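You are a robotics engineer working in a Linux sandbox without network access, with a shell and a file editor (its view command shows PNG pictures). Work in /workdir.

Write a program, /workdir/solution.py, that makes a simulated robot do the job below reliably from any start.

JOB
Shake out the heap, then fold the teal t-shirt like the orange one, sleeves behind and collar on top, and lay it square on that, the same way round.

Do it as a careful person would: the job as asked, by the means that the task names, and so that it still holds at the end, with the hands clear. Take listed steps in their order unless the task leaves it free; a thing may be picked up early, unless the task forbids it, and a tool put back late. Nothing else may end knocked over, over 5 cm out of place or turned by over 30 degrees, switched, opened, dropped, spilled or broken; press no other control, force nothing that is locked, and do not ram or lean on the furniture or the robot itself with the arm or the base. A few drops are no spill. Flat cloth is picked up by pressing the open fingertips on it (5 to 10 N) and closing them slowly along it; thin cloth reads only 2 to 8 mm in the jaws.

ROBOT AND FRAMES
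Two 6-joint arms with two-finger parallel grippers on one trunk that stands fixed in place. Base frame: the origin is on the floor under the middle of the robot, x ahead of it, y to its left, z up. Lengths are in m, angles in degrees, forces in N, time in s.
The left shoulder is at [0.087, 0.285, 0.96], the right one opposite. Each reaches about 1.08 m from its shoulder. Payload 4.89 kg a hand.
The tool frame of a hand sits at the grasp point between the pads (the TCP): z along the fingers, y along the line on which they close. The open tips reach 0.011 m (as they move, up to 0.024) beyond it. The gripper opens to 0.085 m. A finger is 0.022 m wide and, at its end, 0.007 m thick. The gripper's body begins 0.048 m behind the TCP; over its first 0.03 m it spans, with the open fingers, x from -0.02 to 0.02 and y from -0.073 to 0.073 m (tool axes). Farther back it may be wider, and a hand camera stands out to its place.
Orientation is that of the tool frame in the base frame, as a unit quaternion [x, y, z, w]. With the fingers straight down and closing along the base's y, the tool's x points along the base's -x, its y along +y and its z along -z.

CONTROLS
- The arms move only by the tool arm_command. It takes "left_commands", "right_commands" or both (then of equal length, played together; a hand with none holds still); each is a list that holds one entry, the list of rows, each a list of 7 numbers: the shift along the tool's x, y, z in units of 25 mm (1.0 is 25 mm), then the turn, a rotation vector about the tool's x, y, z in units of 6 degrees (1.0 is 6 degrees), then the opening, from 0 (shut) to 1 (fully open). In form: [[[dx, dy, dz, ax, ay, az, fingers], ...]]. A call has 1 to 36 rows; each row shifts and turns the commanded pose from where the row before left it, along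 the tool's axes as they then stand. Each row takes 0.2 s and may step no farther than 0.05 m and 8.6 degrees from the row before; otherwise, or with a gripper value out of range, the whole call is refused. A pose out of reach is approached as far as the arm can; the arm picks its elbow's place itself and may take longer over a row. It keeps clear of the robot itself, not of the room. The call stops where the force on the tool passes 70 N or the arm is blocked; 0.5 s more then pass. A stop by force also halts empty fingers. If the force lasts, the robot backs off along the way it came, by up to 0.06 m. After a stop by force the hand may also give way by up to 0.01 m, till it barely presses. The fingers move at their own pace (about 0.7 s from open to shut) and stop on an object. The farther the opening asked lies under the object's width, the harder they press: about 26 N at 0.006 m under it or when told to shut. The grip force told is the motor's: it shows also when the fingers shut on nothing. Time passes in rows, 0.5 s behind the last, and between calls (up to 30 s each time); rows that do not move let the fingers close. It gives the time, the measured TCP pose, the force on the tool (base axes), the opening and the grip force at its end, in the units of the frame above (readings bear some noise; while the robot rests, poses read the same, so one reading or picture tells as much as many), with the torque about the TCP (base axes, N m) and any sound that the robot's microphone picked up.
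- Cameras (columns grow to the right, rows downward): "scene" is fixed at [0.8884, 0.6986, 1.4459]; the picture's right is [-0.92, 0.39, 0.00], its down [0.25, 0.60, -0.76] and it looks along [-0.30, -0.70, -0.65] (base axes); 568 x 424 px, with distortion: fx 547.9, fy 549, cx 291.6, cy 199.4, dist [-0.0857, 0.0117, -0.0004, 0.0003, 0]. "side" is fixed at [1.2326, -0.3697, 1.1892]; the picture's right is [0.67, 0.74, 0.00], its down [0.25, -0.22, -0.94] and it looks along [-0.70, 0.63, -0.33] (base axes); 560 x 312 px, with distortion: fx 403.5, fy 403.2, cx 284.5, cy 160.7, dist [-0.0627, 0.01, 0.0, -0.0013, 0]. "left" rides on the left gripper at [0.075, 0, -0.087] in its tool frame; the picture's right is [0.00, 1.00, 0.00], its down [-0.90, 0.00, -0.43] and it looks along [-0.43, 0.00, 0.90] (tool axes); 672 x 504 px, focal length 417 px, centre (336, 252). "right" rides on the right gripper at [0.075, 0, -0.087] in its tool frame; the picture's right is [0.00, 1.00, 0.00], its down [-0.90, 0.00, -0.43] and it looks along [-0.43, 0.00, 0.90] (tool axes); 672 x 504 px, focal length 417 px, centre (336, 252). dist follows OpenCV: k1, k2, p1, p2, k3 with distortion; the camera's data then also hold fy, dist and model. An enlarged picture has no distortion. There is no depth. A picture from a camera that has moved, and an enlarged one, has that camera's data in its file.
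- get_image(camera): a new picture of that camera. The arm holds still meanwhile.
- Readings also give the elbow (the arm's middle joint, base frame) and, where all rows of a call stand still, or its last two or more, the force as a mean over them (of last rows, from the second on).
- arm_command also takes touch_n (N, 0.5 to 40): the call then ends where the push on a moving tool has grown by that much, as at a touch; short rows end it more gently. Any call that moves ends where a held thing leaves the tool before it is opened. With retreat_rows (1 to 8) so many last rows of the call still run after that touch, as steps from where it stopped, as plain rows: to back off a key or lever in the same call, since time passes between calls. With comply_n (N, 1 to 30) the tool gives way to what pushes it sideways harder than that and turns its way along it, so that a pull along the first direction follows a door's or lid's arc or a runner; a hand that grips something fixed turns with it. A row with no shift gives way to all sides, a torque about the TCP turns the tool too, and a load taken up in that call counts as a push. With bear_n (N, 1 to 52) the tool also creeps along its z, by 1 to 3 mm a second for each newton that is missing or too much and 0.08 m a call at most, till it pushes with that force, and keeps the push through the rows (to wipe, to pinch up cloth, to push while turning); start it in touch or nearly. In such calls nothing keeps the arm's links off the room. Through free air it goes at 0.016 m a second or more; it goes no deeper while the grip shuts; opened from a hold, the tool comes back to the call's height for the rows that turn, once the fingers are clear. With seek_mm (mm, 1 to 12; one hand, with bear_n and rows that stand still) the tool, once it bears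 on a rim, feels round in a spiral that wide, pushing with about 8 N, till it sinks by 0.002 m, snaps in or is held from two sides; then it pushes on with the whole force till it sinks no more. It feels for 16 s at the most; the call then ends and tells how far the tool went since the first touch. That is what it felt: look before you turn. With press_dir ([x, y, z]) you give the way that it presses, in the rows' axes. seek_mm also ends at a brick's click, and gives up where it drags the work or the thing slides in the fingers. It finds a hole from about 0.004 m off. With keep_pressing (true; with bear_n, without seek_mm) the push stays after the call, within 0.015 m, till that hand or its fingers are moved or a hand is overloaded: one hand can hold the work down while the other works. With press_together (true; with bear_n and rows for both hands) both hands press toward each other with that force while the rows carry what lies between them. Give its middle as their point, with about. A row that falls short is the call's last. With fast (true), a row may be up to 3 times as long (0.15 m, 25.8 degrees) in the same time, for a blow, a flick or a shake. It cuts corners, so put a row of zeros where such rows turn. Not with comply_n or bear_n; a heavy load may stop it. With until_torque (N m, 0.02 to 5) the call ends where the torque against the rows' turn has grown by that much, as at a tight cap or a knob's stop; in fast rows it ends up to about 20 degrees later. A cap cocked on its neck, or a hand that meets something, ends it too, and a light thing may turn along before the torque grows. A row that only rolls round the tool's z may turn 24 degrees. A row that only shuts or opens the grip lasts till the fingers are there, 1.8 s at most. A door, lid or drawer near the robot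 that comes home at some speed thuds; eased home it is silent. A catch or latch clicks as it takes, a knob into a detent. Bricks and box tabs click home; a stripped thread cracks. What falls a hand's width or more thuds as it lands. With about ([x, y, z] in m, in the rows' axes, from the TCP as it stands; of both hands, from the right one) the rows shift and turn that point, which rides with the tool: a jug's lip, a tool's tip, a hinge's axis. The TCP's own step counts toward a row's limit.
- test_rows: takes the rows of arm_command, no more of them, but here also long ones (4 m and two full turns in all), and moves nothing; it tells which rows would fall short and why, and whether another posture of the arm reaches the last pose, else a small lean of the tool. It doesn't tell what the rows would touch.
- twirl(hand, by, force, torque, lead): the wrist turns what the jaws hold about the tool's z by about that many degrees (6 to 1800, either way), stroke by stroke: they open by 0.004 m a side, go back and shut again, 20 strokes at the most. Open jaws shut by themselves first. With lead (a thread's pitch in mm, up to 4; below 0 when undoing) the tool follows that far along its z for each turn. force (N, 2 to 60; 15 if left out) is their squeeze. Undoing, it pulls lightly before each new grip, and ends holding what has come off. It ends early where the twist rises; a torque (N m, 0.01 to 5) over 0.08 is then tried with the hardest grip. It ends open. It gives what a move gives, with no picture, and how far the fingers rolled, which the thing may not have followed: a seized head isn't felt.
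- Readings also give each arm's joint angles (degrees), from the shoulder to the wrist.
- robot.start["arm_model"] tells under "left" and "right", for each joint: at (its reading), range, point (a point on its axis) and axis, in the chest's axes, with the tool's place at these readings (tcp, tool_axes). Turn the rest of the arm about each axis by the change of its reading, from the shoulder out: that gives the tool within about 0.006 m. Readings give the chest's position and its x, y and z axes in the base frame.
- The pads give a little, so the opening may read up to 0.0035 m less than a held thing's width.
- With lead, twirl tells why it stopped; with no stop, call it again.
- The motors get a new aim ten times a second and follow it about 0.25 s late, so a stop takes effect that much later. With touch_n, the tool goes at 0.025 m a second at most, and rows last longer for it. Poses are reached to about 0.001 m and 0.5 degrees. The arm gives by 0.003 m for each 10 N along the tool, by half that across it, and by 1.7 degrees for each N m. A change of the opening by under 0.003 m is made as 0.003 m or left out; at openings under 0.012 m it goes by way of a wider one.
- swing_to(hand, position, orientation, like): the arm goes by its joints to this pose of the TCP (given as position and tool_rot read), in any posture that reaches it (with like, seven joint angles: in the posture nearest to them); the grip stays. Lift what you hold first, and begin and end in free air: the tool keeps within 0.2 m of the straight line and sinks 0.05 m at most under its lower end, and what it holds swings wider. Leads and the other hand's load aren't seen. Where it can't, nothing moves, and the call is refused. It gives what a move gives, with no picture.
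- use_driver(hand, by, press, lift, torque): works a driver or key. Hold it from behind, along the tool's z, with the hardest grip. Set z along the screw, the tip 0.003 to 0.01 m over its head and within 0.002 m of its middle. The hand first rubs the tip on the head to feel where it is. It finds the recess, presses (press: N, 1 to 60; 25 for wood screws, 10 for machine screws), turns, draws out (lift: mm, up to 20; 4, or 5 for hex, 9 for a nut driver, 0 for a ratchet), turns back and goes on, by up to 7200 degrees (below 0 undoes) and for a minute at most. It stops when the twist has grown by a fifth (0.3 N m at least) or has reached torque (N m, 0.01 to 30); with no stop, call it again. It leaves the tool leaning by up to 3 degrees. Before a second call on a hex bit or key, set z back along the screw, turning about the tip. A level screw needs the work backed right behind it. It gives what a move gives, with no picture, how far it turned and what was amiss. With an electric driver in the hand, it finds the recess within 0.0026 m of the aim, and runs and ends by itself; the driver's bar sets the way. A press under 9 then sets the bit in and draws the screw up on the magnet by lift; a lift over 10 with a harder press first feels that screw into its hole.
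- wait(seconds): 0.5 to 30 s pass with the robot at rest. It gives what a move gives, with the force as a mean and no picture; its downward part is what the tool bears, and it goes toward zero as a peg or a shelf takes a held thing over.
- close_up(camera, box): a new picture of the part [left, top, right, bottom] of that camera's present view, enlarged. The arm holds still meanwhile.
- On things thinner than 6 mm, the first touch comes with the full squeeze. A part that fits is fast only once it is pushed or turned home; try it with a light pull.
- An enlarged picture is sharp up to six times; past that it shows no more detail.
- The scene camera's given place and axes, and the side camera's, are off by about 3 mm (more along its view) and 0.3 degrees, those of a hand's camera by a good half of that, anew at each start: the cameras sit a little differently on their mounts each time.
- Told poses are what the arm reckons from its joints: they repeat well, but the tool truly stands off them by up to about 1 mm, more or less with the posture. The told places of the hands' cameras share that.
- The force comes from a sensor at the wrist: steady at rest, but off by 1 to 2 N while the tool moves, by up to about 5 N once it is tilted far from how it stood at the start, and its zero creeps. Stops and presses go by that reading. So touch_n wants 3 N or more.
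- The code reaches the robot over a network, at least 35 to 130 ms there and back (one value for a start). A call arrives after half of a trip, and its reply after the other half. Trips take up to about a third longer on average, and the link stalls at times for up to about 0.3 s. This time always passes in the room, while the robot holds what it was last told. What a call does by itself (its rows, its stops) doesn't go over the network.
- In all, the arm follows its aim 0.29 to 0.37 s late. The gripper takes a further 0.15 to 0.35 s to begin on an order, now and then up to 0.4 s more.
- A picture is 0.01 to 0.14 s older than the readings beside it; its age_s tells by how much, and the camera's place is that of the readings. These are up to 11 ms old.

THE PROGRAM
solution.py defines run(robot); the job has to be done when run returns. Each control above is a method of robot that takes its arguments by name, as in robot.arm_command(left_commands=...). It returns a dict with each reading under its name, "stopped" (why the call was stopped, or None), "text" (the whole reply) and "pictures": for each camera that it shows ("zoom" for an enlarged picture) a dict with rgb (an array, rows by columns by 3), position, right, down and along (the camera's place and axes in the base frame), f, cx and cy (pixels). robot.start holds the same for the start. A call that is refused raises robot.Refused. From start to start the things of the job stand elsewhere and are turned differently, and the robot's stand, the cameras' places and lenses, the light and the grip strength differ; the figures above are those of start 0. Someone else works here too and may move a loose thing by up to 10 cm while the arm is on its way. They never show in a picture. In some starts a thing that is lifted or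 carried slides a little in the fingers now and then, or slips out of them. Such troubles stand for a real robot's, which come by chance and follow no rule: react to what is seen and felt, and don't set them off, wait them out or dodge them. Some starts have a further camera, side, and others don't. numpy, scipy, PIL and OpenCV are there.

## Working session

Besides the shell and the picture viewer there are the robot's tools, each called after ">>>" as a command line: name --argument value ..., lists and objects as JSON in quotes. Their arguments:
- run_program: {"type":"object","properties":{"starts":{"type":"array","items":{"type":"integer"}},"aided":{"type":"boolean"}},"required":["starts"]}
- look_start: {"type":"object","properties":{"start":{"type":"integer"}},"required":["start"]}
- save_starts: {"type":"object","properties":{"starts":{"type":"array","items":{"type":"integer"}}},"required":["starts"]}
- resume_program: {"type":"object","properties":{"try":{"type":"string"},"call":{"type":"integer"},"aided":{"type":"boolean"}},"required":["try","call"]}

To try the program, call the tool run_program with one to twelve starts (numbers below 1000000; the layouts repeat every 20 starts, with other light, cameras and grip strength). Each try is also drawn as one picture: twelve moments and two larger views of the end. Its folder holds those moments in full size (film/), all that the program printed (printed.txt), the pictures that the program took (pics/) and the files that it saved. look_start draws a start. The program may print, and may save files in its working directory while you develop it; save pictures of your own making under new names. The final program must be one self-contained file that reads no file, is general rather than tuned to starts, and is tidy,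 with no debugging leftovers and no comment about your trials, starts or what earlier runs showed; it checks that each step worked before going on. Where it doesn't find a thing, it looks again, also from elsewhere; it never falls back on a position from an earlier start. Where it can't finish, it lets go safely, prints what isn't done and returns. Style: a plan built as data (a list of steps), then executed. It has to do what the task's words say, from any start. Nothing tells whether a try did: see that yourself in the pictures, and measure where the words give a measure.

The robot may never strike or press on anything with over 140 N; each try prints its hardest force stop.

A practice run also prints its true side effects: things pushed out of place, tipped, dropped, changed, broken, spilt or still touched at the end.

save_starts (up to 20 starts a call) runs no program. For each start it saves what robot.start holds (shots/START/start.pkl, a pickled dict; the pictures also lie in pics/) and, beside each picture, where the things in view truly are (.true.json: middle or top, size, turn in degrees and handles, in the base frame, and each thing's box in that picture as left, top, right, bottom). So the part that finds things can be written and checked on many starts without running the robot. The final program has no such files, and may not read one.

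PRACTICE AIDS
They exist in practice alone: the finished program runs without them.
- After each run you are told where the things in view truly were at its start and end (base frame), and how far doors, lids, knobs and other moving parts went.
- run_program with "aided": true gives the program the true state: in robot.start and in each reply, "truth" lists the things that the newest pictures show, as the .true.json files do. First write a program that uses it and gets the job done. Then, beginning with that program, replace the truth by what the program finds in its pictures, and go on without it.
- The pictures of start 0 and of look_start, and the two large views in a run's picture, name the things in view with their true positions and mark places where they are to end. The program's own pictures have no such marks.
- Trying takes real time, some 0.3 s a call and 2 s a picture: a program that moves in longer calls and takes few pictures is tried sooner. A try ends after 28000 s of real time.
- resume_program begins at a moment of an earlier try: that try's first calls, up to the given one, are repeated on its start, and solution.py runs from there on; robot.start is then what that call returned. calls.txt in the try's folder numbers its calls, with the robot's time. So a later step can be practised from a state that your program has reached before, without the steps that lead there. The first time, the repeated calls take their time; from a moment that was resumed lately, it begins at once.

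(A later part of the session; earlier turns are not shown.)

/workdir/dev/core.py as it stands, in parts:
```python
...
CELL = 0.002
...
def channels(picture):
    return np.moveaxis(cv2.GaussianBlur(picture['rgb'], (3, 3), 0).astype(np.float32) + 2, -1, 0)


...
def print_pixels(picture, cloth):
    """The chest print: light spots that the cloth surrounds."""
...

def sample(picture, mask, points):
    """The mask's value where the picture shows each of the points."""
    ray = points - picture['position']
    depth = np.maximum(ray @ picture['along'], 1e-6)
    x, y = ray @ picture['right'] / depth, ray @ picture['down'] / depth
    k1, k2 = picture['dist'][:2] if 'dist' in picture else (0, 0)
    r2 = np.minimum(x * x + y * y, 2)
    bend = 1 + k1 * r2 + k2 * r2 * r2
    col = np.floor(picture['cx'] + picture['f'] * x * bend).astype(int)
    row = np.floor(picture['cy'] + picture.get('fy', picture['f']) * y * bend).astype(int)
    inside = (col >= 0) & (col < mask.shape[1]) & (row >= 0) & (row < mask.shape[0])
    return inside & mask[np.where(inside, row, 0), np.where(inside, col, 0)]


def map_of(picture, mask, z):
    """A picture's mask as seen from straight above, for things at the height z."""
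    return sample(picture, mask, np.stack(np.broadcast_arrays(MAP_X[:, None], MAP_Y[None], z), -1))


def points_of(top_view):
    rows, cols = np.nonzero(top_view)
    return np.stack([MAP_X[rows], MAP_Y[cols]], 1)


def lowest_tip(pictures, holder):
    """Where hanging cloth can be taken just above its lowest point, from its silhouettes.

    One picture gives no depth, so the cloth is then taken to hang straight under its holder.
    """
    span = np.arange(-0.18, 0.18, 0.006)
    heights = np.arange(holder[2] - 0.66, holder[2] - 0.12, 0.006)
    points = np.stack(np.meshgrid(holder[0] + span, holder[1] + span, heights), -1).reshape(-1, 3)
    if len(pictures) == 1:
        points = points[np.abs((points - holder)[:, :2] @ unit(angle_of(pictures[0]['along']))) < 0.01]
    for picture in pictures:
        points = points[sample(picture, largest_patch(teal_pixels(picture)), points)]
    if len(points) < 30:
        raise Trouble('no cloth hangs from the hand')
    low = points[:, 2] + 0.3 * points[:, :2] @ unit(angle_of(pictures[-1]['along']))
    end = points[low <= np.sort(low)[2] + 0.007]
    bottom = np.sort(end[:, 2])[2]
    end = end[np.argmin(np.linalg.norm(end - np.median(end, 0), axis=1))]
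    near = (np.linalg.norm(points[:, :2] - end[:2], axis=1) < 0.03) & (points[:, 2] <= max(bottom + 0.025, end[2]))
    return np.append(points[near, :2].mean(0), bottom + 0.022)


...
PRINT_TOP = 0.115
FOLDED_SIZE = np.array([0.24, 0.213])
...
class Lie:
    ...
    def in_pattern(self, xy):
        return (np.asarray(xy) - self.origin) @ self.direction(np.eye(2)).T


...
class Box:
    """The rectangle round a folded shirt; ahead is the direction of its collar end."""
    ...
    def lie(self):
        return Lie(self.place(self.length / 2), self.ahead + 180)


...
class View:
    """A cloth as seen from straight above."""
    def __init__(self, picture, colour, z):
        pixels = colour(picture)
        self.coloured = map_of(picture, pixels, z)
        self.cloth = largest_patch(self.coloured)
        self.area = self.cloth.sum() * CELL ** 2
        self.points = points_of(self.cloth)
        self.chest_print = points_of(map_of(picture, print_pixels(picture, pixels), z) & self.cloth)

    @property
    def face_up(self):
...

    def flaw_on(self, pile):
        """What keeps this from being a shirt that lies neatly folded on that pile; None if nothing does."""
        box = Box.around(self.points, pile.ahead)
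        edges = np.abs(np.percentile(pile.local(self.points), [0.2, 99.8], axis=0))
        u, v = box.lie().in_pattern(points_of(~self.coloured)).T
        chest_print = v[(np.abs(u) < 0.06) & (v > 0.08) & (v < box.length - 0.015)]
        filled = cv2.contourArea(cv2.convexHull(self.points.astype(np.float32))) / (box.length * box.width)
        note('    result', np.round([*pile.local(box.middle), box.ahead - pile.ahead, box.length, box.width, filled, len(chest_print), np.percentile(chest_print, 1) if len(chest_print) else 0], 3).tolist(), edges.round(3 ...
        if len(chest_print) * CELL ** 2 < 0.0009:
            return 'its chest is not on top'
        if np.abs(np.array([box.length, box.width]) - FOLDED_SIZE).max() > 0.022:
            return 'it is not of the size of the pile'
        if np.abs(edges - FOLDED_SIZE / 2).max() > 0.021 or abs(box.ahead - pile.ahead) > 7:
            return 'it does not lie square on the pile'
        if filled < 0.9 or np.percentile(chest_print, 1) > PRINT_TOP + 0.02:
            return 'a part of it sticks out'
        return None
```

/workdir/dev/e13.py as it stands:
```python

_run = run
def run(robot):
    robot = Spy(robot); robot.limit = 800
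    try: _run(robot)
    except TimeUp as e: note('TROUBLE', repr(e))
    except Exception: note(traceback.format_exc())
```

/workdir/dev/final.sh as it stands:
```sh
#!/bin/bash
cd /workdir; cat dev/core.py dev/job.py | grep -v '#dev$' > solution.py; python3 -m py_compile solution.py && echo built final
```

```bash
cd /workdir && python - <<'EOF'
s=open('dev/core.py').read()
s=s.replace('''def sample(picture, mask, points):
''','''def crease_pixels(picture, cloth):
    """Narrow shadows inside the cloth, as a rumple casts them."""
    if not cloth.any():
        return cloth
    green = channels(picture)[1]
    green = cv2.GaussianBlur(np.where(cloth, green, np.median(green[cloth])), (0, 0), 1.2)
    around = cv2.morphologyEx(green, cv2.MORPH_CLOSE, cv2.getStructuringElement(cv2.MORPH_ELLIPSE, (15, 15)))
    return ndimage.binary_erosion(cloth, np.ones((7, 7))) & (green < 0.7 * around)


def sample(picture, mask, points):
''',1)
s=s.replace('''        self.chest_print = points_of(map_of(picture, print_pixels(picture, pixels), z) & self.cloth)
''','''        self.chest_print = points_of(map_of(picture, print_pixels(picture, pixels), z) & self.cloth)
        self.creases = points_of(map_of(picture, crease_pixels(picture, pixels), z) & self.cloth)
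''',1)
old=s[s.index("        u, v = box.lie().in_pattern(points_of(~self.coloured)).T"):s.index("        return None\n",s.index("def flaw_on"))]
new='''        hull = cv2.convexHull(self.points.astype(np.float32))
        chest_print = self.print_on(box)
        if len(chest_print) * CELL ** 2 < 0.0009:
            return 'its chest is not on top'
        if np.abs(np.array([box.length, box.width]) - FOLDED_SIZE).max() > 0.022:
            return 'it is not of the size of the pile'
        if np.abs(edges - FOLDED_SIZE / 2).max() > 0.021 or abs(box.ahead - pile.ahead) > 7:
            return 'it does not lie square on the pile'
        if (cv2.contourArea(hull) < 0.9 * box.length * box.width
                or np.percentile(chest_print[:, 1], 1) > PRINT_TOP + 0.02):
            return 'a part of it sticks out'
        if len(self.creases) * CELL ** 2 > 0.00027 or roundness(chest_print) < 0.84:
            return 'it is rumpled, or a pleat runs through its print'
'''
s=s.replace(old,new,1)
s=s.replace('''    def flaw_on(self, pile):
''','''    def print_on(self, box):
        """The print's points on the pattern of a shirt that is folded into that box, also where it meets the fold."""
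        inside = ndimage.binary_erosion(ndimage.binary_closing(self.cloth, iterations=12), iterations=2)
        uv = box.lie().in_pattern(points_of(inside & ~self.coloured))
        return uv[(np.abs(uv[:, 0]) < 0.075) & (uv[:, 1] > 0.08)]

    def flaw_on(self, pile):
''',1)
s=s.replace('''def lowest_tip(pictures, holder):
''','''def roundness(points):
    """The points' least spread over their greatest."""
    least, greatest = np.linalg.eigvalsh(np.cov(points.T))
    return np.sqrt(least / greatest)


def lowest_tip(pictures, holder):
''',1)
open('dev/core.py','w').write(s)
EOF
dev/final.sh; diff dev/solution_029.py solution.py
cat > mine/cr3.py <<'EOF'
import sys,pickle,time,numpy as np
import importlib.util
def load(n,f):
    spec=importlib.util.spec_from_file_location(n,f); S=importlib.util.module_from_spec(spec); sys.modules[n]=S; spec.loader.exec_module(S); return S
S=load('a','solution.py'); O=load('b','dev/solution_029.py')
R=[]; T=[0,0]
for name,p in pickle.load(open('mine/results.pkl','rb')):
    t=time.process_time(); v=S.View(p,S.teal_pixels,.799); T[0]+=time.process_time()-t
    t=time.process_time(); o=O.View(p,O.teal_pixels,.799); T[1]+=time.process_time()-t
    box=S.Box.around(v.points,0); pr=v.print_on(box)
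    R.append((name,len(v.creases)*4,S.roundness(pr),len(pr)*4,np.percentile(pr[:,1],1),o.flaw_on(O.Box(box.middle,box.ahead)),v.flaw_on(box)))
for r in sorted(R,key=lambda r:max(r[1]/270,(1-r[2])/.16),reverse=True): print('%-8s shadow %4d round %.2f area %d top %.3f | %s | %s'%r)
print(np.array(T)/len(R))
EOF
python mine/cr3.py
```

```text
built final
227a228,237
> def crease_pixels(picture, cloth):
>     """Narrow shadows inside the cloth, as a rumple casts them."""
>     if not cloth.any():
>         return cloth
>     green = channels(picture)[1]
>     green = cv2.GaussianBlur(np.where(cloth, green, np.median(green[cloth])), (0, 0), 1.2)
>     around = cv2.morphologyEx(green, cv2.MORPH_CLOSE, cv2.getStructuringElement(cv2.MORPH_ELLIPSE, (15, 15)))
>     return ndimage.binary_erosion(cloth, np.ones((7, 7))) & (green < 0.7 * around)
> 
> 
251a262,267
> def roundness(points):
>     """The points' least spread over their greatest."""
>     least, greatest = np.linalg.eigvalsh(np.cov(points.T))
>     return np.sqrt(least / greatest)
> 
> 
410a427
>         self.creases = points_of(map_of(picture, crease_pixels(picture, pixels), z) & self.cloth)
470a488,493
>     def print_on(self, box):
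>         """The print's points on the pattern of a shirt that is folded into that box, also where it meets the fold."""
>         inside = ndimage.binary_erosion(ndimage.binary_closing(self.cloth, iterations=12), iterations=2)
>         uv = box.lie().in_pattern(points_of(inside & ~self.coloured))
>         return uv[(np.abs(uv[:, 0]) < 0.075) & (uv[:, 1] > 0.08)]
> 
475,477c498,499
<         u, v = box.lie().in_pattern(points_of(~self.coloured)).T
<         chest_print = v[(np.abs(u) < 0.06) & (v > 0.08) & (v < box.length - 0.015)]
<         filled = cv2.contourArea(cv2.convexHull(self.points.astype(np.float32))) / (box.length * box.width)
---
>         hull = cv2.convexHull(self.points.astype(np.float32))
>         chest_print = self.print_on(box)
484c506,507
<         if filled < 0.9 or np.percentile(chest_print, 1) > PRINT_TOP + 0.02:
---
>         if (cv2.contourArea(hull) < 0.9 * box.length * box.width
>                 or np.percentile(chest_print[:, 1], 1) > PRINT_TOP + 0.02):
485a509,510
>         if len(self.creases) * CELL ** 2 > 0.00027 or roundness(chest_print) < 0.84:
>             return 'it is rumpled, or a pleat runs through its print'
029/101  shadow  628 round 0.97 area 3780 top 0.107 | None | it is rumpled, or a pleat runs through its print
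027/63   shadow  424 round 0.97 area 4140 top 0.107 | None | it is rumpled, or a pleat runs through its print
029/118  shadow   44 round 0.76 area 3452 top 0.118 | None | it is rumpled, or a pleat runs through its print
028/69   shadow  148 round 0.81 area 3508 top 0.110 | None | it is rumpled, or a pleat runs through its print
027/74   shadow  316 round 0.89 area 3916 top 0.113 | None | it is rumpled, or a pleat runs through its print
027/77   shadow   28 round 0.82 area 3492 top 0.112 | None | it is rumpled, or a pleat runs through its print
024/42   shadow  268 round 0.91 area 3800 top 0.101 | None | None
027/60   shadow  216 round 0.92 area 3972 top 0.110 | None | None
024/58   shadow    0 round 0.88 area 4120 top 0.105 | None | None
028/65   shadow  204 round 0.96 area 3964 top 0.104 | None | None
024/50   shadow  196 round 0.98 area 4164 top 0.114 | None | None
024/47   shadow    0 round 0.89 area 4000 top 0.105 | None | None
028/70   shadow   36 round 0.89 area 3716 top 0.108 | None | None
028/96   shadow  176 round 0.89 area 4128 top 0.116 | None | None
028/71   shadow    0 round 0.90 area 3964 top 0.115 | None | None
027/76   shadow  172 round 0.92 area 4184 top 0.106 | None | None
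024/51   shadow   88 round 0.90 area 3628 top 0.109 | None | None
027/62   shadow   40 round 0.90 area 3784 top 0.102 | None | None
029/111  shadow  136 round 0.90 area 3908 top 0.109 | None | None
027/66   shadow  160 round 0.96 area 3960 top 0.104 | None | None
024/49   shadow   24 round 0.91 area 3812 top 0.107 | None | None
029/105  shadow  144 round 0.99 area 4108 top 0.099 | None | None
027/72   shadow    0 round 0.92 area 3484 top 0.121 | None | None
027/67   shadow    0 round 0.93 area 3784 top 0.097 | None | None
029/107  shadow   16 round 0.93 area 3916 top 0.108 | None | None
024/55   shadow    0 round 0.93 area 3904 top 0.119 | None | None
029/119  shadow    0 round 0.93 area 3740 top 0.107 | None | None
024/45   shadow    0 round 0.93 area 3752 top 0.105 | None | None
028/75   shadow    4 round 0.93 area 3980 top 0.105 | None | None
029/104  shadow    0 round 0.93 area 4120 top 0.115 | None | None
029/113  shadow   64 round 0.93 area 4080 top 0.110 | None | None
028/83   shadow    0 round 0.94 area 4200 top 0.108 | None | None
029/115  shadow   12 round 0.94 area 3784 top 0.117 | None | None
028/73   shadow    0 round 0.94 area 4132 top 0.115 | None | None
028/79   shadow   60 round 0.94 area 3616 top 0.110 | None | None
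027/61   shadow    0 round 0.94 area 4200 top 0.101 | None | None
027/64   shadow    0 round 0.94 area 3940 top 0.103 | None | None
024/44   shadow   24 round 0.94 area 3936 top 0.111 | None | None
029/109  shadow    0 round 0.95 area 3716 top 0.106 | None | None
024/41   shadow   76 round 0.97 area 3824 top 0.096 | None | None
028/80   shadow    0 round 0.96 area 4140 top 0.104 | None | None
027/68   shadow   68 round 0.98 area 4084 top 0.112 | None | None
028/94   shadow    8 round 0.96 area 4008 top 0.110 | None | None
024/59   shadow    0 round 0.96 area 4116 top 0.105 | None | None
024/53   shadow    0 round 0.97 area 3836 top 0.112 | None | None
028/80x  shadow    0 round 0.99 area 4064 top 0.107 | None | None
029/102  shadow    0 round 0.99 area 3828 top 0.112 | None | None
028/78   shadow    0 round 1.00 area 3856 top 0.118 | None | None
029/110  shadow    0 round 1.00 area 3964 top 0.114 | None | None
[0.10466717 0.04760413]
```

```bash
cd /workdir && dev/mk.sh dev/core.py dev/job.py dev/hooks.py dev/e13.py && timeout 500 python mine/t12.py 2 2>&1 | tail -8; dev/final.sh; md5sum solution.py; awk 'length>120' solution.py | wc -l; grep -n -E "note\(|open\(|imwrite|truth|#dev" solution.py; python -m pyflakes solution.py 2>/dev/null
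```

```text
built
98 173.8/9 return_pile.push_tray | L 735,70,914 o85.0 F0,0,0 | R 550,-200,1000 o85.0 F0,0,0 
99 175.6/9 push_tray.come_down | L 735,70,754 o85.0 F0,0,0 | R 550,-200,1000 o85.0 F0,0,0 
100 181.8/9 return_pile.push_tray | L 788,469,894 o85.0 F0,0,0 | R 550,-200,1000 o85.0 F0,0,0 
101 183.4/9 see_pile.look | L 655,560,1315 o85.0 F0,0,0 | R 550,-200,1000 o85.0 F0,0,0 
102 see_pile.look PIC left 
    pile [0.761, 0.634, 11.61, 0.053] 948
103 184.2/9 run.clear_hands | L 655,560,1315 o85.0 F0,0,0 | R 550,-200,1000 o85.0 F0,0,0 
Done: the teal shirt lies folded on the orange one.
built final
edc0811ec05da3de5fbc89defe905a81  solution.py
0
```

>>> run_program --starts '[120,121,122,123,126,128,129,132,134,136,137,138]'

```text
start 120: the program ran to its end; ended at 219 s after 88 calls; force stops 0; side effects: none; picture: runs/030_start120/film.png
truly, at the start (base frame, m): teal t-shirt middle [0.781, 0.22, 0.775], its own corners (two of the hem, then the upper outer ends) [[0.862, 0.216, 0.742], [0.786, 0.197, 0.741], [0.764, 0.318, 0.741], [0.842, 0.147, 0.744]], the middle of its top edge [0.69, 0.273, 0.741], 17% lying open; green lead plug middle [0.633, -0.169, 0.746], turned -1.0 degrees; white lead plug middle [0.669, -0.219, 0.746], turned -1.0 degrees; red lead plug middle [0.705, -0.239, 0.746], turned -1.0 degrees; blue lead plug middle [0.777, -0.269, 0.746], turned -1.0 degrees; black lead plug middle [0.741, -0.329, 0.746], turned -1.0 degrees
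truly, at the end (base frame, m): teal t-shirt middle [0.768, 0.542, 0.799], its own corners (two of the hem, then the upper outer ends) [[0.894, 0.558, 0.797], [0.875, 0.492, 0.797], [0.792, 0.581, 0.799], [0.775, 0.525, 0.796]], the middle of its top edge [0.876, 0.512, 0.793], 26% lying open; green lead plug middle [0.633, -0.169, 0.746], turned -1.0 degrees; white lead plug middle [0.669, -0.219, 0.746], turned -1.0 degrees; red lead plug middle [0.705, -0.239, 0.746], turned -1.0 degrees; black lead plug middle [0.741, -0.329, 0.746], turned -1.0 degrees; blue lead plug middle [0.777, -0.269, 0.746], turned -1.0 degrees
Done: the teal shirt lies folded on the orange one.

start 121: the program ran to its end; ended at 209 s after 88 calls; force stops 0; side effects: none; picture: runs/030_start121/film.png
truly, at the start (base frame, m): teal t-shirt middle [0.781, 0.22, 0.775], its own corners (two of the hem, then the upper outer ends) [[0.862, 0.215, 0.742], [0.786, 0.197, 0.741], [0.764, 0.318, 0.741], [0.842, 0.147, 0.744]], the middle of its top edge [0.69, 0.273, 0.741], 17% lying open; green lead plug middle [0.633, -0.169, 0.746], turned -1.0 degrees; white lead plug middle [0.669, -0.219, 0.746], turned -1.0 degrees; red lead plug middle [0.705, -0.239, 0.746], turned -1.0 degrees; blue lead plug middle [0.777, -0.269, 0.746], turned -1.0 degrees; folded orange t-shirt middle [0.777, 0.54, 0.775], turned -96.0 degrees; black lead plug middle [0.741, -0.329, 0.746], turned -1.0 degrees; folded grey t-shirt middle [0.781, 0.544, 0.754], turned -97.0 degrees; laundry tray middle [0.781, 0.541, 0.746], turned -96.0 degrees
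truly, at the end (base frame, m): teal t-shirt middle [0.761, 0.535, 0.801], its own corners (two of the hem, then the upper outer ends) [[0.873, 0.565, 0.796], [0.87, 0.488, 0.8], [0.793, 0.577, 0.802], [0.784, 0.519, 0.791]], the middle of its top edge [0.875, 0.528, 0.794], 26% lying open; green lead plug middle [0.633, -0.169, 0.746], turned -1.0 degrees; white lead plug middle [0.669, -0.219, 0.746], turned -1.0 degrees; red lead plug middle [0.705, -0.239, 0.746], turned -1.0 degrees; black lead plug middle [0.741, -0.329, 0.746], turned -1.0 degrees; blue lead plug middle [0.777, -0.269, 0.746], turned -1.0 degrees
Done: the teal shirt lies folded on the orange one.

start 122: the program ran to its end; ended at 245 s after 97 calls; force stops 0; side effects: none; picture: runs/030_start122/film.png
truly, at the start (base frame, m): teal t-shirt middle [0.799, 0.24, 0.775], its own corners (two of the hem, then the upper outer ends) [[0.718, 0.245, 0.742], [0.794, 0.263, 0.741], [0.816, 0.142, 0.741], [0.738, 0.313, 0.744]], the middle of its top edge [0.89, 0.187, 0.741], 17% lying open; green lead plug middle [0.633, -0.169, 0.746], turned -1.0 degrees; white lead plug middle [0.669, -0.219, 0.746], turned -1.0 degrees; red lead plug middle [0.705, -0.239, 0.746], turned -1.0 degrees; blue lead plug middle [0.777, -0.269, 0.746], turned -1.0 degrees; black lead plug middle [0.741, -0.329, 0.746], turned -1.0 degrees; folded orange t-shirt middle [0.767, 0.633, 0.775], turned -78.0 degrees
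truly, at the end (base frame, m): teal t-shirt middle [0.763, 0.63, 0.799], its own corners (two of the hem, then the upper outer ends) [[0.84, 0.723, 0.799], [0.881, 0.62, 0.8], [0.78, 0.677, 0.798], [0.77, 0.624, 0.794]], the middle of its top edge [0.873, 0.656, 0.798], 27% lying open; green lead plug middle [0.633, -0.169, 0.746], turned -1.0 degrees; white lead plug middle [0.669, -0.219, 0.746], turned -1.0 degrees; red lead plug middle [0.705, -0.239, 0.746], turned -1.0 degrees; black lead plug middle [0.741, -0.329, 0.746], turned -1.0 degrees; blue lead plug middle [0.777, -0.269, 0.746], turned -1.0 degrees
Done: the teal shirt lies folded on the orange one.

start 123: the program ran to its end; ended at 468 s after 181 calls; force stops 0; side effects: none; picture: runs/030_start123/film.png
truly, at the start (base frame, m): teal t-shirt middle [0.781, 0.22, 0.775], its own corners (two of the hem, then the upper outer ends) [[0.862, 0.215, 0.742], [0.786, 0.197, 0.741], [0.764, 0.318, 0.741], [0.842, 0.147, 0.744]], the middle of its top edge [0.69, 0.273, 0.741], 17% lying open; green lead plug middle [0.633, -0.169, 0.746], turned -1.0 degrees; white lead plug middle [0.669, -0.219, 0.746], turned -1.0 degrees; red lead plug middle [0.705, -0.239, 0.746], turned -1.0 degrees; blue lead plug middle [0.777, -0.269, 0.746], turned -1.0 degrees; black lead plug middle [0.741, -0.329, 0.746], turned -1.0 degrees; folded orange t-shirt middle [0.781, 0.591, 0.775], turned -85.0 degrees; folded grey t-shirt middle [0.784, 0.595, 0.754], turned -86.0 degrees; laundry tray middle [0.785, 0.592, 0.746], turned -85.0 degrees
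truly, at the end (base frame, m): teal t-shirt middle [0.774, 0.583, 0.798], its own corners (two of the hem, then the upper outer ends) [[0.869, 0.644, 0.796], [0.882, 0.557, 0.793], [0.809, 0.637, 0.801], [0.796, 0.569, 0.793]], the middle of its top edge [0.896, 0.595, 0.786], 28% lying open; green lead plug middle [0.633, -0.169, 0.746], turned -1.0 degrees; white lead plug middle [0.669, -0.219, 0.746], turned -1.0 degrees; red lead plug middle [0.705, -0.239, 0.746], turned -1.0 degrees; black lead plug middle [0.741, -0.329, 0.746], turned -1.0 degrees; blue lead plug middle [0.777, -0.269, 0.746], turned -1.0 degrees
Could not see that it lies neat and square: it is rumpled, or a pleat runs through its print
Done: the teal shirt lies folded on the orange one.

start 126: the program ran to its end; ended at 199 s after 88 calls; force stops 0; side effects: none; picture: runs/030_start126/film.png
truly, at the start (base frame, m): teal t-shirt middle [0.781, 0.22, 0.775], its own corners (two of the hem, then the upper outer ends) [[0.862, 0.215, 0.742], [0.786, 0.197, 0.741], [0.764, 0.318, 0.741], [0.842, 0.147, 0.744]], the middle of its top edge [0.69, 0.273, 0.741], 17% lying open; green lead plug middle [0.633, -0.169, 0.746], turned -1.0 degrees; white lead plug middle [0.669, -0.219, 0.746], turned -1.0 degrees; folded orange t-shirt middle [0.79, 0.581, 0.775], turned -73.0 degrees; red lead plug middle [0.705, -0.239, 0.746], turned -1.0 degrees; folded grey t-shirt middle [0.792, 0.586, 0.754], turned -75.0 degrees; laundry tray middle [0.794, 0.583, 0.746], turned -74.0 degrees; blue lead plug middle [0.777, -0.269, 0.746], turned -1.0 degrees; black lead plug middle [0.741, -0.329, 0.746], turned -1.0 degrees
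truly, at the end (base frame, m): teal t-shirt middle [0.767, 0.57, 0.8], its own corners (two of the hem, then the upper outer ends) [[0.857, 0.643, 0.793], [0.885, 0.568, 0.792], [0.785, 0.62, 0.808], [0.723, 0.576, 0.799]], the middle of its top edge [0.879, 0.603, 0.787], 26% lying open; green lead plug middle [0.633, -0.169, 0.746], turned -1.0 degrees; white lead plug middle [0.669, -0.219, 0.746], turned -1.0 degrees; red lead plug middle [0.705, -0.239, 0.746], turned -1.0 degrees; black lead plug middle [0.741, -0.329, 0.746], turned -1.0 degrees; blue lead plug middle [0.777, -0.269, 0.746], turned -1.0 degrees
Done: the teal shirt lies folded on the orange one.

start 128: the program ran to its end; ended at 263 s after 115 calls; force stops 0; side effects: none; picture: runs/030_start128/film.png
truly, at the start (base frame, m): teal t-shirt middle [0.781, 0.22, 0.775], its own corners (two of the hem, then the upper outer ends) [[0.862, 0.215, 0.742], [0.786, 0.197, 0.741], [0.764, 0.318, 0.741], [0.842, 0.147, 0.744]], the middle of its top edge [0.69, 0.273, 0.741], 17% lying open; green lead plug middle [0.633, -0.169, 0.746], turned -1.0 degrees; white lead plug middle [0.669, -0.219, 0.746], turned -1.0 degrees; red lead plug middle [0.705, -0.239, 0.746], turned -1.0 degrees; blue lead plug middle [0.777, -0.269, 0.746], turned -1.0 degrees; black lead plug middle [0.741, -0.329, 0.746], turned -1.0 degrees
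truly, at the end (base frame, m): teal t-shirt middle [0.783, 0.579, 0.797], its own corners (two of the hem, then the upper outer ends) [[0.883, 0.64, 0.796], [0.893, 0.551, 0.79], [0.822, 0.622, 0.796], [0.828, 0.585, 0.791]], the middle of its top edge [0.906, 0.613, 0.788], 29% lying open; green lead plug middle [0.633, -0.169, 0.746], turned -1.0 degrees; white lead plug middle [0.669, -0.219, 0.746], turned -1.0 degrees; red lead plug middle [0.705, -0.239, 0.746], turned -1.0 degrees; black lead plug middle [0.741, -0.329, 0.746], turned -1.0 degrees; blue lead plug middle [0.777, -0.269, 0.746], turned -1.0 degrees
Could not shake the shirt out: no sleeve lies free
Done: the teal shirt lies folded on the orange one.

start 129: the program ran to its end; ended at 376 s after 154 calls; force stops 0; side effects: none; picture: runs/030_start129/film.png
truly, at the start (base frame, m): teal t-shirt middle [0.799, 0.24, 0.775], its own corners (two of the hem, then the upper outer ends) [[0.718, 0.245, 0.742], [0.794, 0.263, 0.741], [0.816, 0.142, 0.741], [0.738, 0.313, 0.744]], the middle of its top edge [0.89, 0.187, 0.741], 17% lying open; green lead plug middle [0.633, -0.169, 0.746], turned -1.0 degrees; white lead plug middle [0.669, -0.219, 0.746], turned -1.0 degrees; red lead plug middle [0.705, -0.239, 0.746], turned -1.0 degrees; blue lead plug middle [0.777, -0.269, 0.746], turned -1.0 degrees; black lead plug middle [0.741, -0.329, 0.746], turned -1.0 degrees; folded orange t-shirt middle [0.79, 0.661, 0.775], turned -99.0 degrees; folded grey t-shirt middle [0.794, 0.664, 0.754], turned -101.0 degrees; laundry tray middle [0.795, 0.661, 0.746], turned -100.0 degrees
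truly, at the end (base frame, m): teal t-shirt middle [0.776, 0.66, 0.799], its own corners (two of the hem, then the upper outer ends) [[0.904, 0.69, 0.802], [0.872, 0.593, 0.794], [0.809, 0.683, 0.799], [0.788, 0.639, 0.792]], the middle of its top edge [0.88, 0.65, 0.801], 27% lying open; green lead plug middle [0.633, -0.169, 0.746], turned -1.0 degrees; white lead plug middle [0.669, -0.219, 0.746], turned -1.0 degrees; red lead plug middle [0.705, -0.239, 0.746], turned -1.0 degrees; black lead plug middle [0.741, -0.329, 0.746], turned -1.0 degrees; blue lead plug middle [0.777, -0.269, 0.746], turned -1.0 degrees
Could not shake the shirt out: no sleeve lies free
Could not fold one side behind: the fingers took no hold of the cloth
Done: the teal shirt lies folded on the orange one.

start 132: the program ran to its end; ended at 1623 s after 692 calls; force stops 0; side effects: none; picture: runs/030_start132/film.png
truly, at the start (base frame, m): teal t-shirt middle [0.781, 0.22, 0.775], its own corners (two of the hem, then the upper outer ends) [[0.862, 0.215, 0.742], [0.786, 0.197, 0.741], [0.764, 0.318, 0.741], [0.842, 0.147, 0.744]], the middle of its top edge [0.69, 0.273, 0.741], 17% lying open; green lead plug middle [0.633, -0.169, 0.746], turned -1.0 degrees; white lead plug middle [0.669, -0.219, 0.746], turned -1.0 degrees; red lead plug middle [0.705, -0.239, 0.746], turned -1.0 degrees; folded orange t-shirt middle [0.78, 0.591, 0.775], turned -110.0 degrees; blue lead plug middle [0.777, -0.269, 0.746], turned -1.0 degrees; folded grey t-shirt middle [0.784, 0.593, 0.754], turned -111.0 degrees; laundry tray middle [0.784, 0.59, 0.746], turned -110.0 degrees
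truly, at the end (base frame, m): teal t-shirt middle [0.772, 0.592, 0.8], its own corners (two of the hem, then the upper outer ends) [[0.88, 0.604, 0.803], [0.857, 0.513, 0.792], [0.817, 0.616, 0.807], [0.797, 0.576, 0.8]], the middle of its top edge [0.883, 0.542, 0.787], 28% lying open; green lead plug middle [0.633, -0.169, 0.746], turned -1.0 degrees; white lead plug middle [0.669, -0.219, 0.746], turned -1.0 degrees; red lead plug middle [0.705, -0.239, 0.746], turned -1.0 degrees; black lead plug middle [0.741, -0.329, 0.746], turned -1.0 degrees; blue lead plug middle [0.777, -0.269, 0.746], turned -1.0 degrees
Could not see that it lies neat and square: it is rumpled, or a pleat runs through its print
Could not shake the shirt out: the free sleeve does not lie on the side that the right hand holds
Could not shake the shirt out: the free sleeve does not lie on the side that the right hand holds
Could not lay the shirt on the pile: the fingers did not get all layers of the folded shirt
Could not lay the shirt on the pile: the fingers did not get all layers of the folded shirt
Could not lay the shirt on the pile: the fingers did not get all layers of the folded shirt
Could not shake the shirt out: no sleeve lies free
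Could not shake the shirt out: the free sleeve does not lie on the side that the right hand holds
Could not shake the shirt out: no sleeve lies free
Could not shake the shirt out: the free sleeve does not lie on the side that the right hand holds
Could not see that it lies neat and square: it is not of the size of the pile
Could not shake the shirt out: no sleeve lies free
Could not shake the shirt out: the free sleeve does not lie on the side that the right hand holds
Could not lay the shirt on the pile: the fingers did not get all layers of the folded shirt
Could not lay the shirt on the pile: the fingers did not get all layers of the folded shirt
Could not lay the shirt on the pile: the fingers did not get all layers of the folded shirt
Could not open the heap: the lowest tip of the hanging shirt could not be taken
Done: the teal shirt lies folded on the orange one.

start 134: the program ran to its end; ended at 319 s after 133 calls; force stops 0; side effects: none; picture: runs/030_start134/film.png
truly, at the start (base frame, m): teal t-shirt middle [0.799, 0.24, 0.775], its own corners (two of the hem, then the upper outer ends) [[0.718, 0.245, 0.742], [0.794, 0.263, 0.741], [0.816, 0.142, 0.741], [0.738, 0.313, 0.744]], the middle of its top edge [0.89, 0.187, 0.741], 17% lying open; green lead plug middle [0.633, -0.169, 0.746], turned -1.0 degrees; white lead plug middle [0.669, -0.219, 0.746], turned -1.0 degrees; red lead plug middle [0.705, -0.239, 0.746], turned -1.0 degrees; blue lead plug middle [0.777, -0.269, 0.746], turned -1.0 degrees
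truly, at the end (base frame, m): teal t-shirt middle [0.769, 0.613, 0.799], its own corners (two of the hem, then the upper outer ends) [[0.858, 0.68, 0.802], [0.883, 0.55, 0.79], [0.815, 0.636, 0.798], [0.769, 0.595, 0.802]], the middle of its top edge [0.888, 0.623, 0.788], 28% lying open; green lead plug middle [0.633, -0.169, 0.746], turned -1.0 degrees; white lead plug middle [0.669, -0.219, 0.746], turned -1.0 degrees; red lead plug middle [0.705, -0.239, 0.746], turned -1.0 degrees; black lead plug middle [0.741, -0.329, 0.746], turned -1.0 degrees; blue lead plug middle [0.777, -0.269, 0.746], turned -1.0 degrees
Could not spread it flat: the far sleeve does not lie free
Done: the teal shirt lies folded on the orange one.

start 136: the program ran to its end; ended at 201 s after 88 calls; force stops 0; side effects: none; picture: runs/030_start136/film.png
truly, at the start (base frame, m): teal t-shirt middle [0.781, 0.22, 0.775], its own corners (two of the hem, then the upper outer ends) [[0.862, 0.215, 0.742], [0.786, 0.197, 0.741], [0.764, 0.318, 0.741], [0.842, 0.147, 0.744]], the middle of its top edge [0.69, 0.273, 0.741], 17% lying open; green lead plug middle [0.633, -0.169, 0.746], turned -1.0 degrees; white lead plug middle [0.669, -0.219, 0.746], turned -1.0 degrees; red lead plug middle [0.705, -0.239, 0.746], turned -1.0 degrees; blue lead plug middle [0.777, -0.269, 0.746], turned -1.0 degrees; black lead plug middle [0.741, -0.329, 0.746], turned -1.0 degrees
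truly, at the end (base frame, m): teal t-shirt middle [0.767, 0.616, 0.799], its own corners (two of the hem, then the upper outer ends) [[0.867, 0.675, 0.797], [0.869, 0.626, 0.795], [0.796, 0.679, 0.803], [0.802, 0.599, 0.797]], the middle of its top edge [0.881, 0.643, 0.792], 27% lying open; green lead plug middle [0.633, -0.169, 0.746], turned -1.0 degrees; white lead plug middle [0.669, -0.219, 0.746], turned -1.0 degrees; red lead plug middle [0.705, -0.239, 0.746], turned -1.0 degrees; black lead plug middle [0.741, -0.329, 0.746], turned -1.0 degrees; blue lead plug middle [0.777, -0.269, 0.746], turned -1.0 degrees
Done: the teal shirt lies folded on the orange one.

start 137: the program ran to its end; ended at 383 s after 150 calls; force stops 0; side effects: none; picture: runs/030_start137/film.png
truly, at the start (base frame, m): teal t-shirt middle [0.781, 0.22, 0.775], its own corners (two of the hem, then the upper outer ends) [[0.862, 0.215, 0.742], [0.786, 0.197, 0.741], [0.764, 0.318, 0.741], [0.842, 0.147, 0.744]], the middle of its top edge [0.69, 0.273, 0.741], 17% lying open; green lead plug middle [0.633, -0.169, 0.746], turned -1.0 degrees; white lead plug middle [0.669, -0.219, 0.746], turned -1.0 degrees; red lead plug middle [0.705, -0.239, 0.746], turned -1.0 degrees; folded orange t-shirt middle [0.788, 0.551, 0.775], turned -103.0 degrees; folded grey t-shirt middle [0.792, 0.554, 0.754], turned -105.0 degrees; laundry tray middle [0.792, 0.551, 0.746], turned -104.0 degrees; blue lead plug middle [0.777, -0.269, 0.746], turned -1.0 degrees; black lead plug middle [0.741, -0.329, 0.746], turned -1.0 degrees
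truly, at the end (base frame, m): teal t-shirt middle [0.77, 0.55, 0.801], its own corners (two of the hem, then the upper outer ends) [[0.887, 0.583, 0.795], [0.855, 0.468, 0.789], [0.8, 0.584, 0.814], [0.776, 0.533, 0.797]], the middle of its top edge [0.879, 0.52, 0.787], 27% lying open; green lead plug middle [0.633, -0.169, 0.746], turned -1.0 degrees; white lead plug middle [0.669, -0.219, 0.746], turned -1.0 degrees; red lead plug middle [0.705, -0.239, 0.746], turned -1.0 degrees; black lead plug middle [0.741, -0.329, 0.746], turned -1.0 degrees; blue lead plug middle [0.777, -0.269, 0.746], turned -1.0 degrees
Could not spread it flat: the far sleeve does not lie free
Done: the teal shirt lies folded on the orange one.

start 138: the program ran to its end; ended at 326 s after 124 calls; force stops 0; side effects: none; picture: runs/030_start138/film.png
truly, at the start (base frame, m): teal t-shirt middle [0.781, 0.22, 0.775], its own corners (two of the hem, then the upper outer ends) [[0.862, 0.215, 0.742], [0.786, 0.197, 0.741], [0.764, 0.318, 0.741], [0.842, 0.147, 0.744]], the middle of its top edge [0.69, 0.273, 0.741], 17% lying open; green lead plug middle [0.633, -0.169, 0.746], turned -1.0 degrees; white lead plug middle [0.669, -0.219, 0.746], turned -1.0 degrees; red lead plug middle [0.705, -0.239, 0.746], turned -1.0 degrees; blue lead plug middle [0.777, -0.269, 0.746], turned -1.0 degrees; folded orange t-shirt middle [0.785, 0.611, 0.775], turned -108.0 degrees; black lead plug middle [0.741, -0.329, 0.746], turned -1.0 degrees; folded grey t-shirt middle [0.79, 0.614, 0.754], turned -110.0 degrees; laundry tray middle [0.789, 0.611, 0.746], turned -109.0 degrees
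truly, at the end (base frame, m): teal t-shirt middle [0.771, 0.613, 0.8], its own corners (two of the hem, then the upper outer ends) [[0.894, 0.636, 0.795], [0.854, 0.531, 0.788], [0.816, 0.632, 0.804], [0.77, 0.596, 0.801]], the middle of its top edge [0.876, 0.572, 0.788], 28% lying open; green lead plug middle [0.633, -0.169, 0.746], turned -1.0 degrees; white lead plug middle [0.669, -0.219, 0.746], turned -1.0 degrees; red lead plug middle [0.705, -0.239, 0.746], turned -1.0 degrees; black lead plug middle [0.741, -0.329, 0.746], turned -1.0 degrees; blue lead plug middle [0.777, -0.269, 0.746], turned -1.0 degrees
Done: the teal shirt lies folded on the orange one.
```

```bash
cd /workdir && md5sum solution.py runs/030_start120/solution.py && timeout 200 python mine/fin.py 030 120 121 122 123 126 128 129 132 134 136 137 138
```

```text
edc0811ec05da3de5fbc89defe905a81  solution.py
edc0811ec05da3de5fbc89defe905a81  runs/030_start120/solution.py
120 110_left.png orange 0.228x0.203 ahead -11.4 | teal 0.224x0.212 ahead -11.4  offset from orange start [-0.004 -0.005]
121 113_left.png orange 0.231x0.205 ahead -6.0 | teal 0.230x0.214 ahead 0.0  offset from orange start [-0.003 -0.006]
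122 124_left.png orange 0.231x0.206 ahead 11.9 | teal 0.234x0.223 ahead 14.9  offset from orange start [ 0.01  -0.004]
123 216_left.png orange 0.229x0.205 ahead 5.0 | teal 0.236x0.219 ahead 6.5  offset from orange start [ 0.004 -0.009]
126 112_left.png orange 0.231x0.205 ahead 16.6 | teal 0.222x0.221 ahead 21.1  offset from orange start [-0.009 -0.004]
128 143_left.png orange 0.228x0.204 ahead 8.4 | teal 0.246x0.220 ahead 12.4  offset from orange start [-0.011 -0.008]
129 189_left.png orange 0.229x0.206 ahead -10.5 | teal 0.230x0.220 ahead -8.5  offset from orange start [-0.003 -0.004]
132 754_left.png orange 0.229x0.205 ahead -19.9 | teal 0.235x0.216 ahead -22.4  offset from orange start [ 0.005 -0.003]
134 164_left.png orange 0.230x0.205 ahead 12.4 | teal 0.235x0.223 ahead 5.9  offset from orange start [-0.006 -0.   ]
136 111_left.png orange 0.230x0.205 ahead 20.6 | teal 0.232x0.209 ahead 15.1  offset from orange start [-0.016 -0.005]
137 185_left.png orange 0.229x0.204 ahead -13.4 | teal 0.221x0.216 ahead -10.9  offset from orange start [-0.008 -0.008]
138 156_left.png orange 0.228x0.205 ahead -19.0 | teal 0.228x0.225 ahead -19.5  offset from orange start [-0.002 -0.008]
```

View /workdir/mine/final_tops.png

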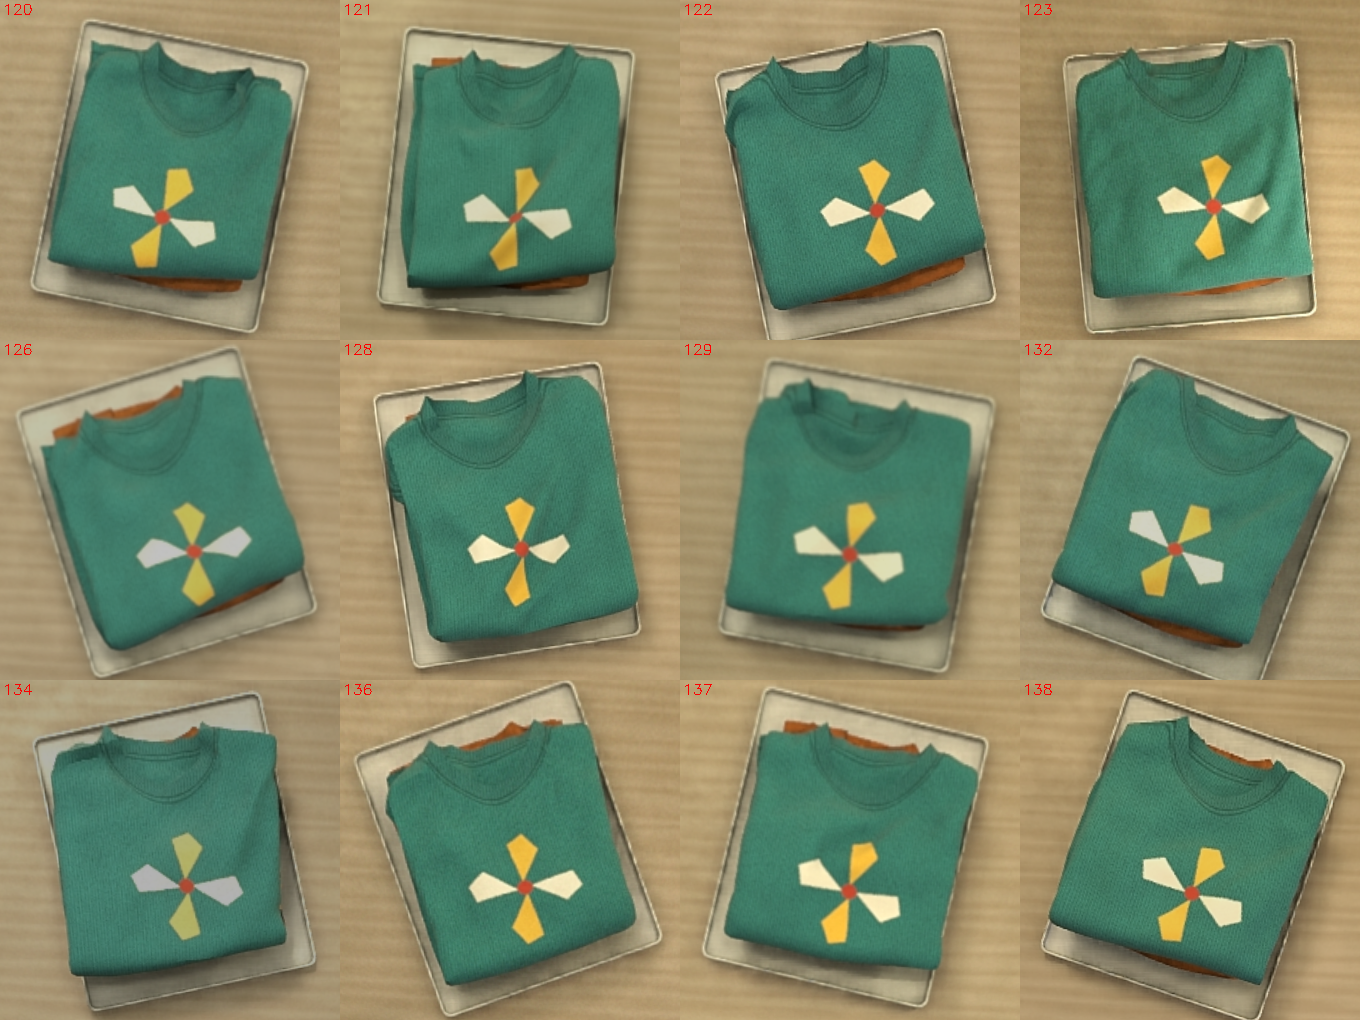

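View /workdir/runs/030_start132/film.png

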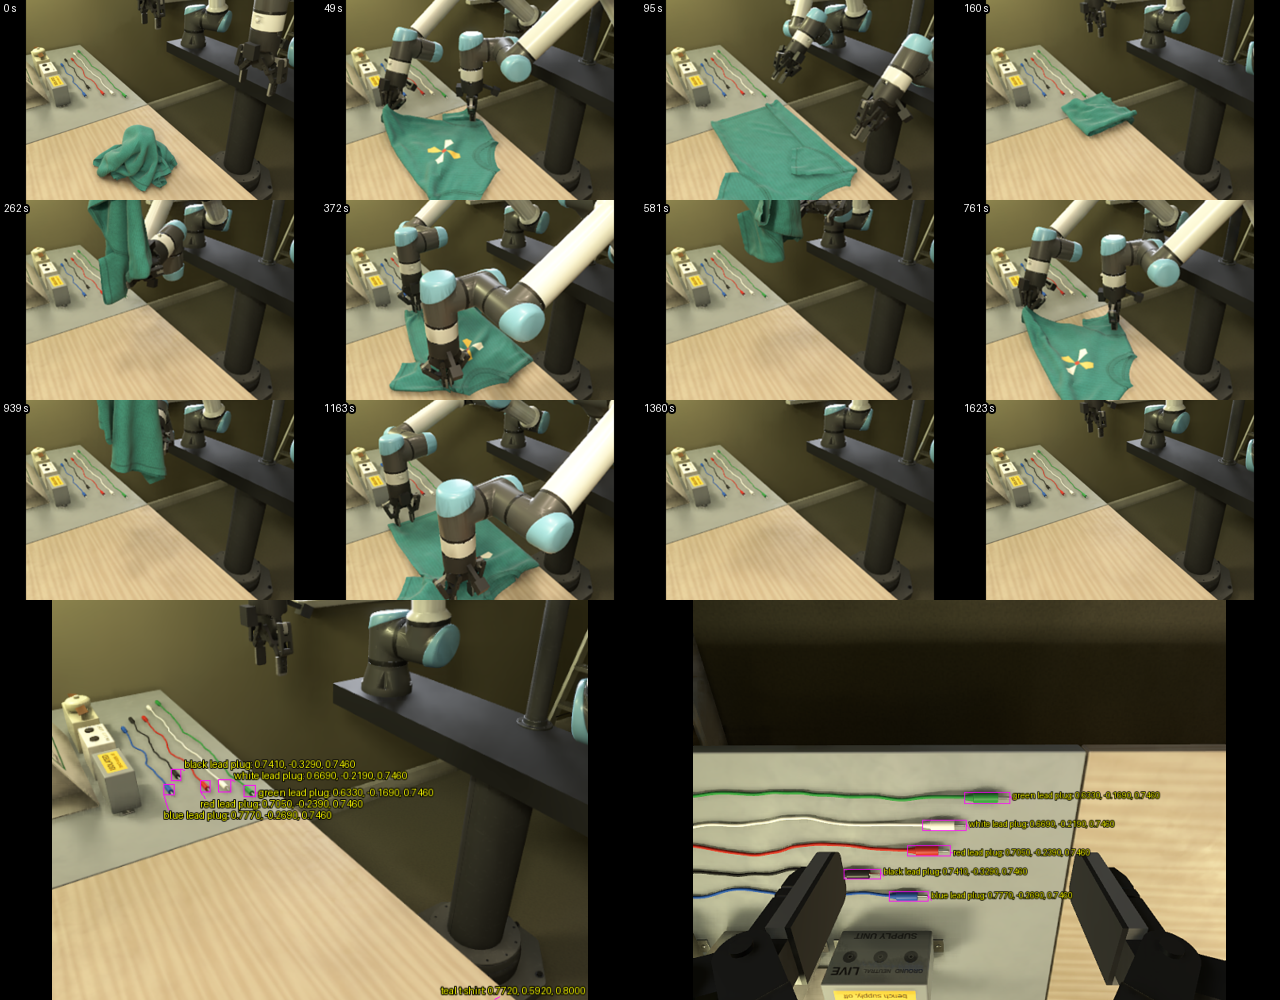

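```bash
cd /workdir && md5sum solution.py && python -m py_compile solution.py && echo ok && for d in runs/030_start*; do echo "$d $(grep -c 'Could not' $d/printed.txt)"; done
```

```text
edc0811ec05da3de5fbc89defe905a81  solution.py
ok
runs/030_start120 0
runs/030_start121 0
runs/030_start122 0
runs/030_start123 1
runs/030_start126 0
runs/030_start128 1
runs/030_start129 2
runs/030_start132 17
runs/030_start134 1
runs/030_start136 0
runs/030_start137 1
runs/030_start138 0
```

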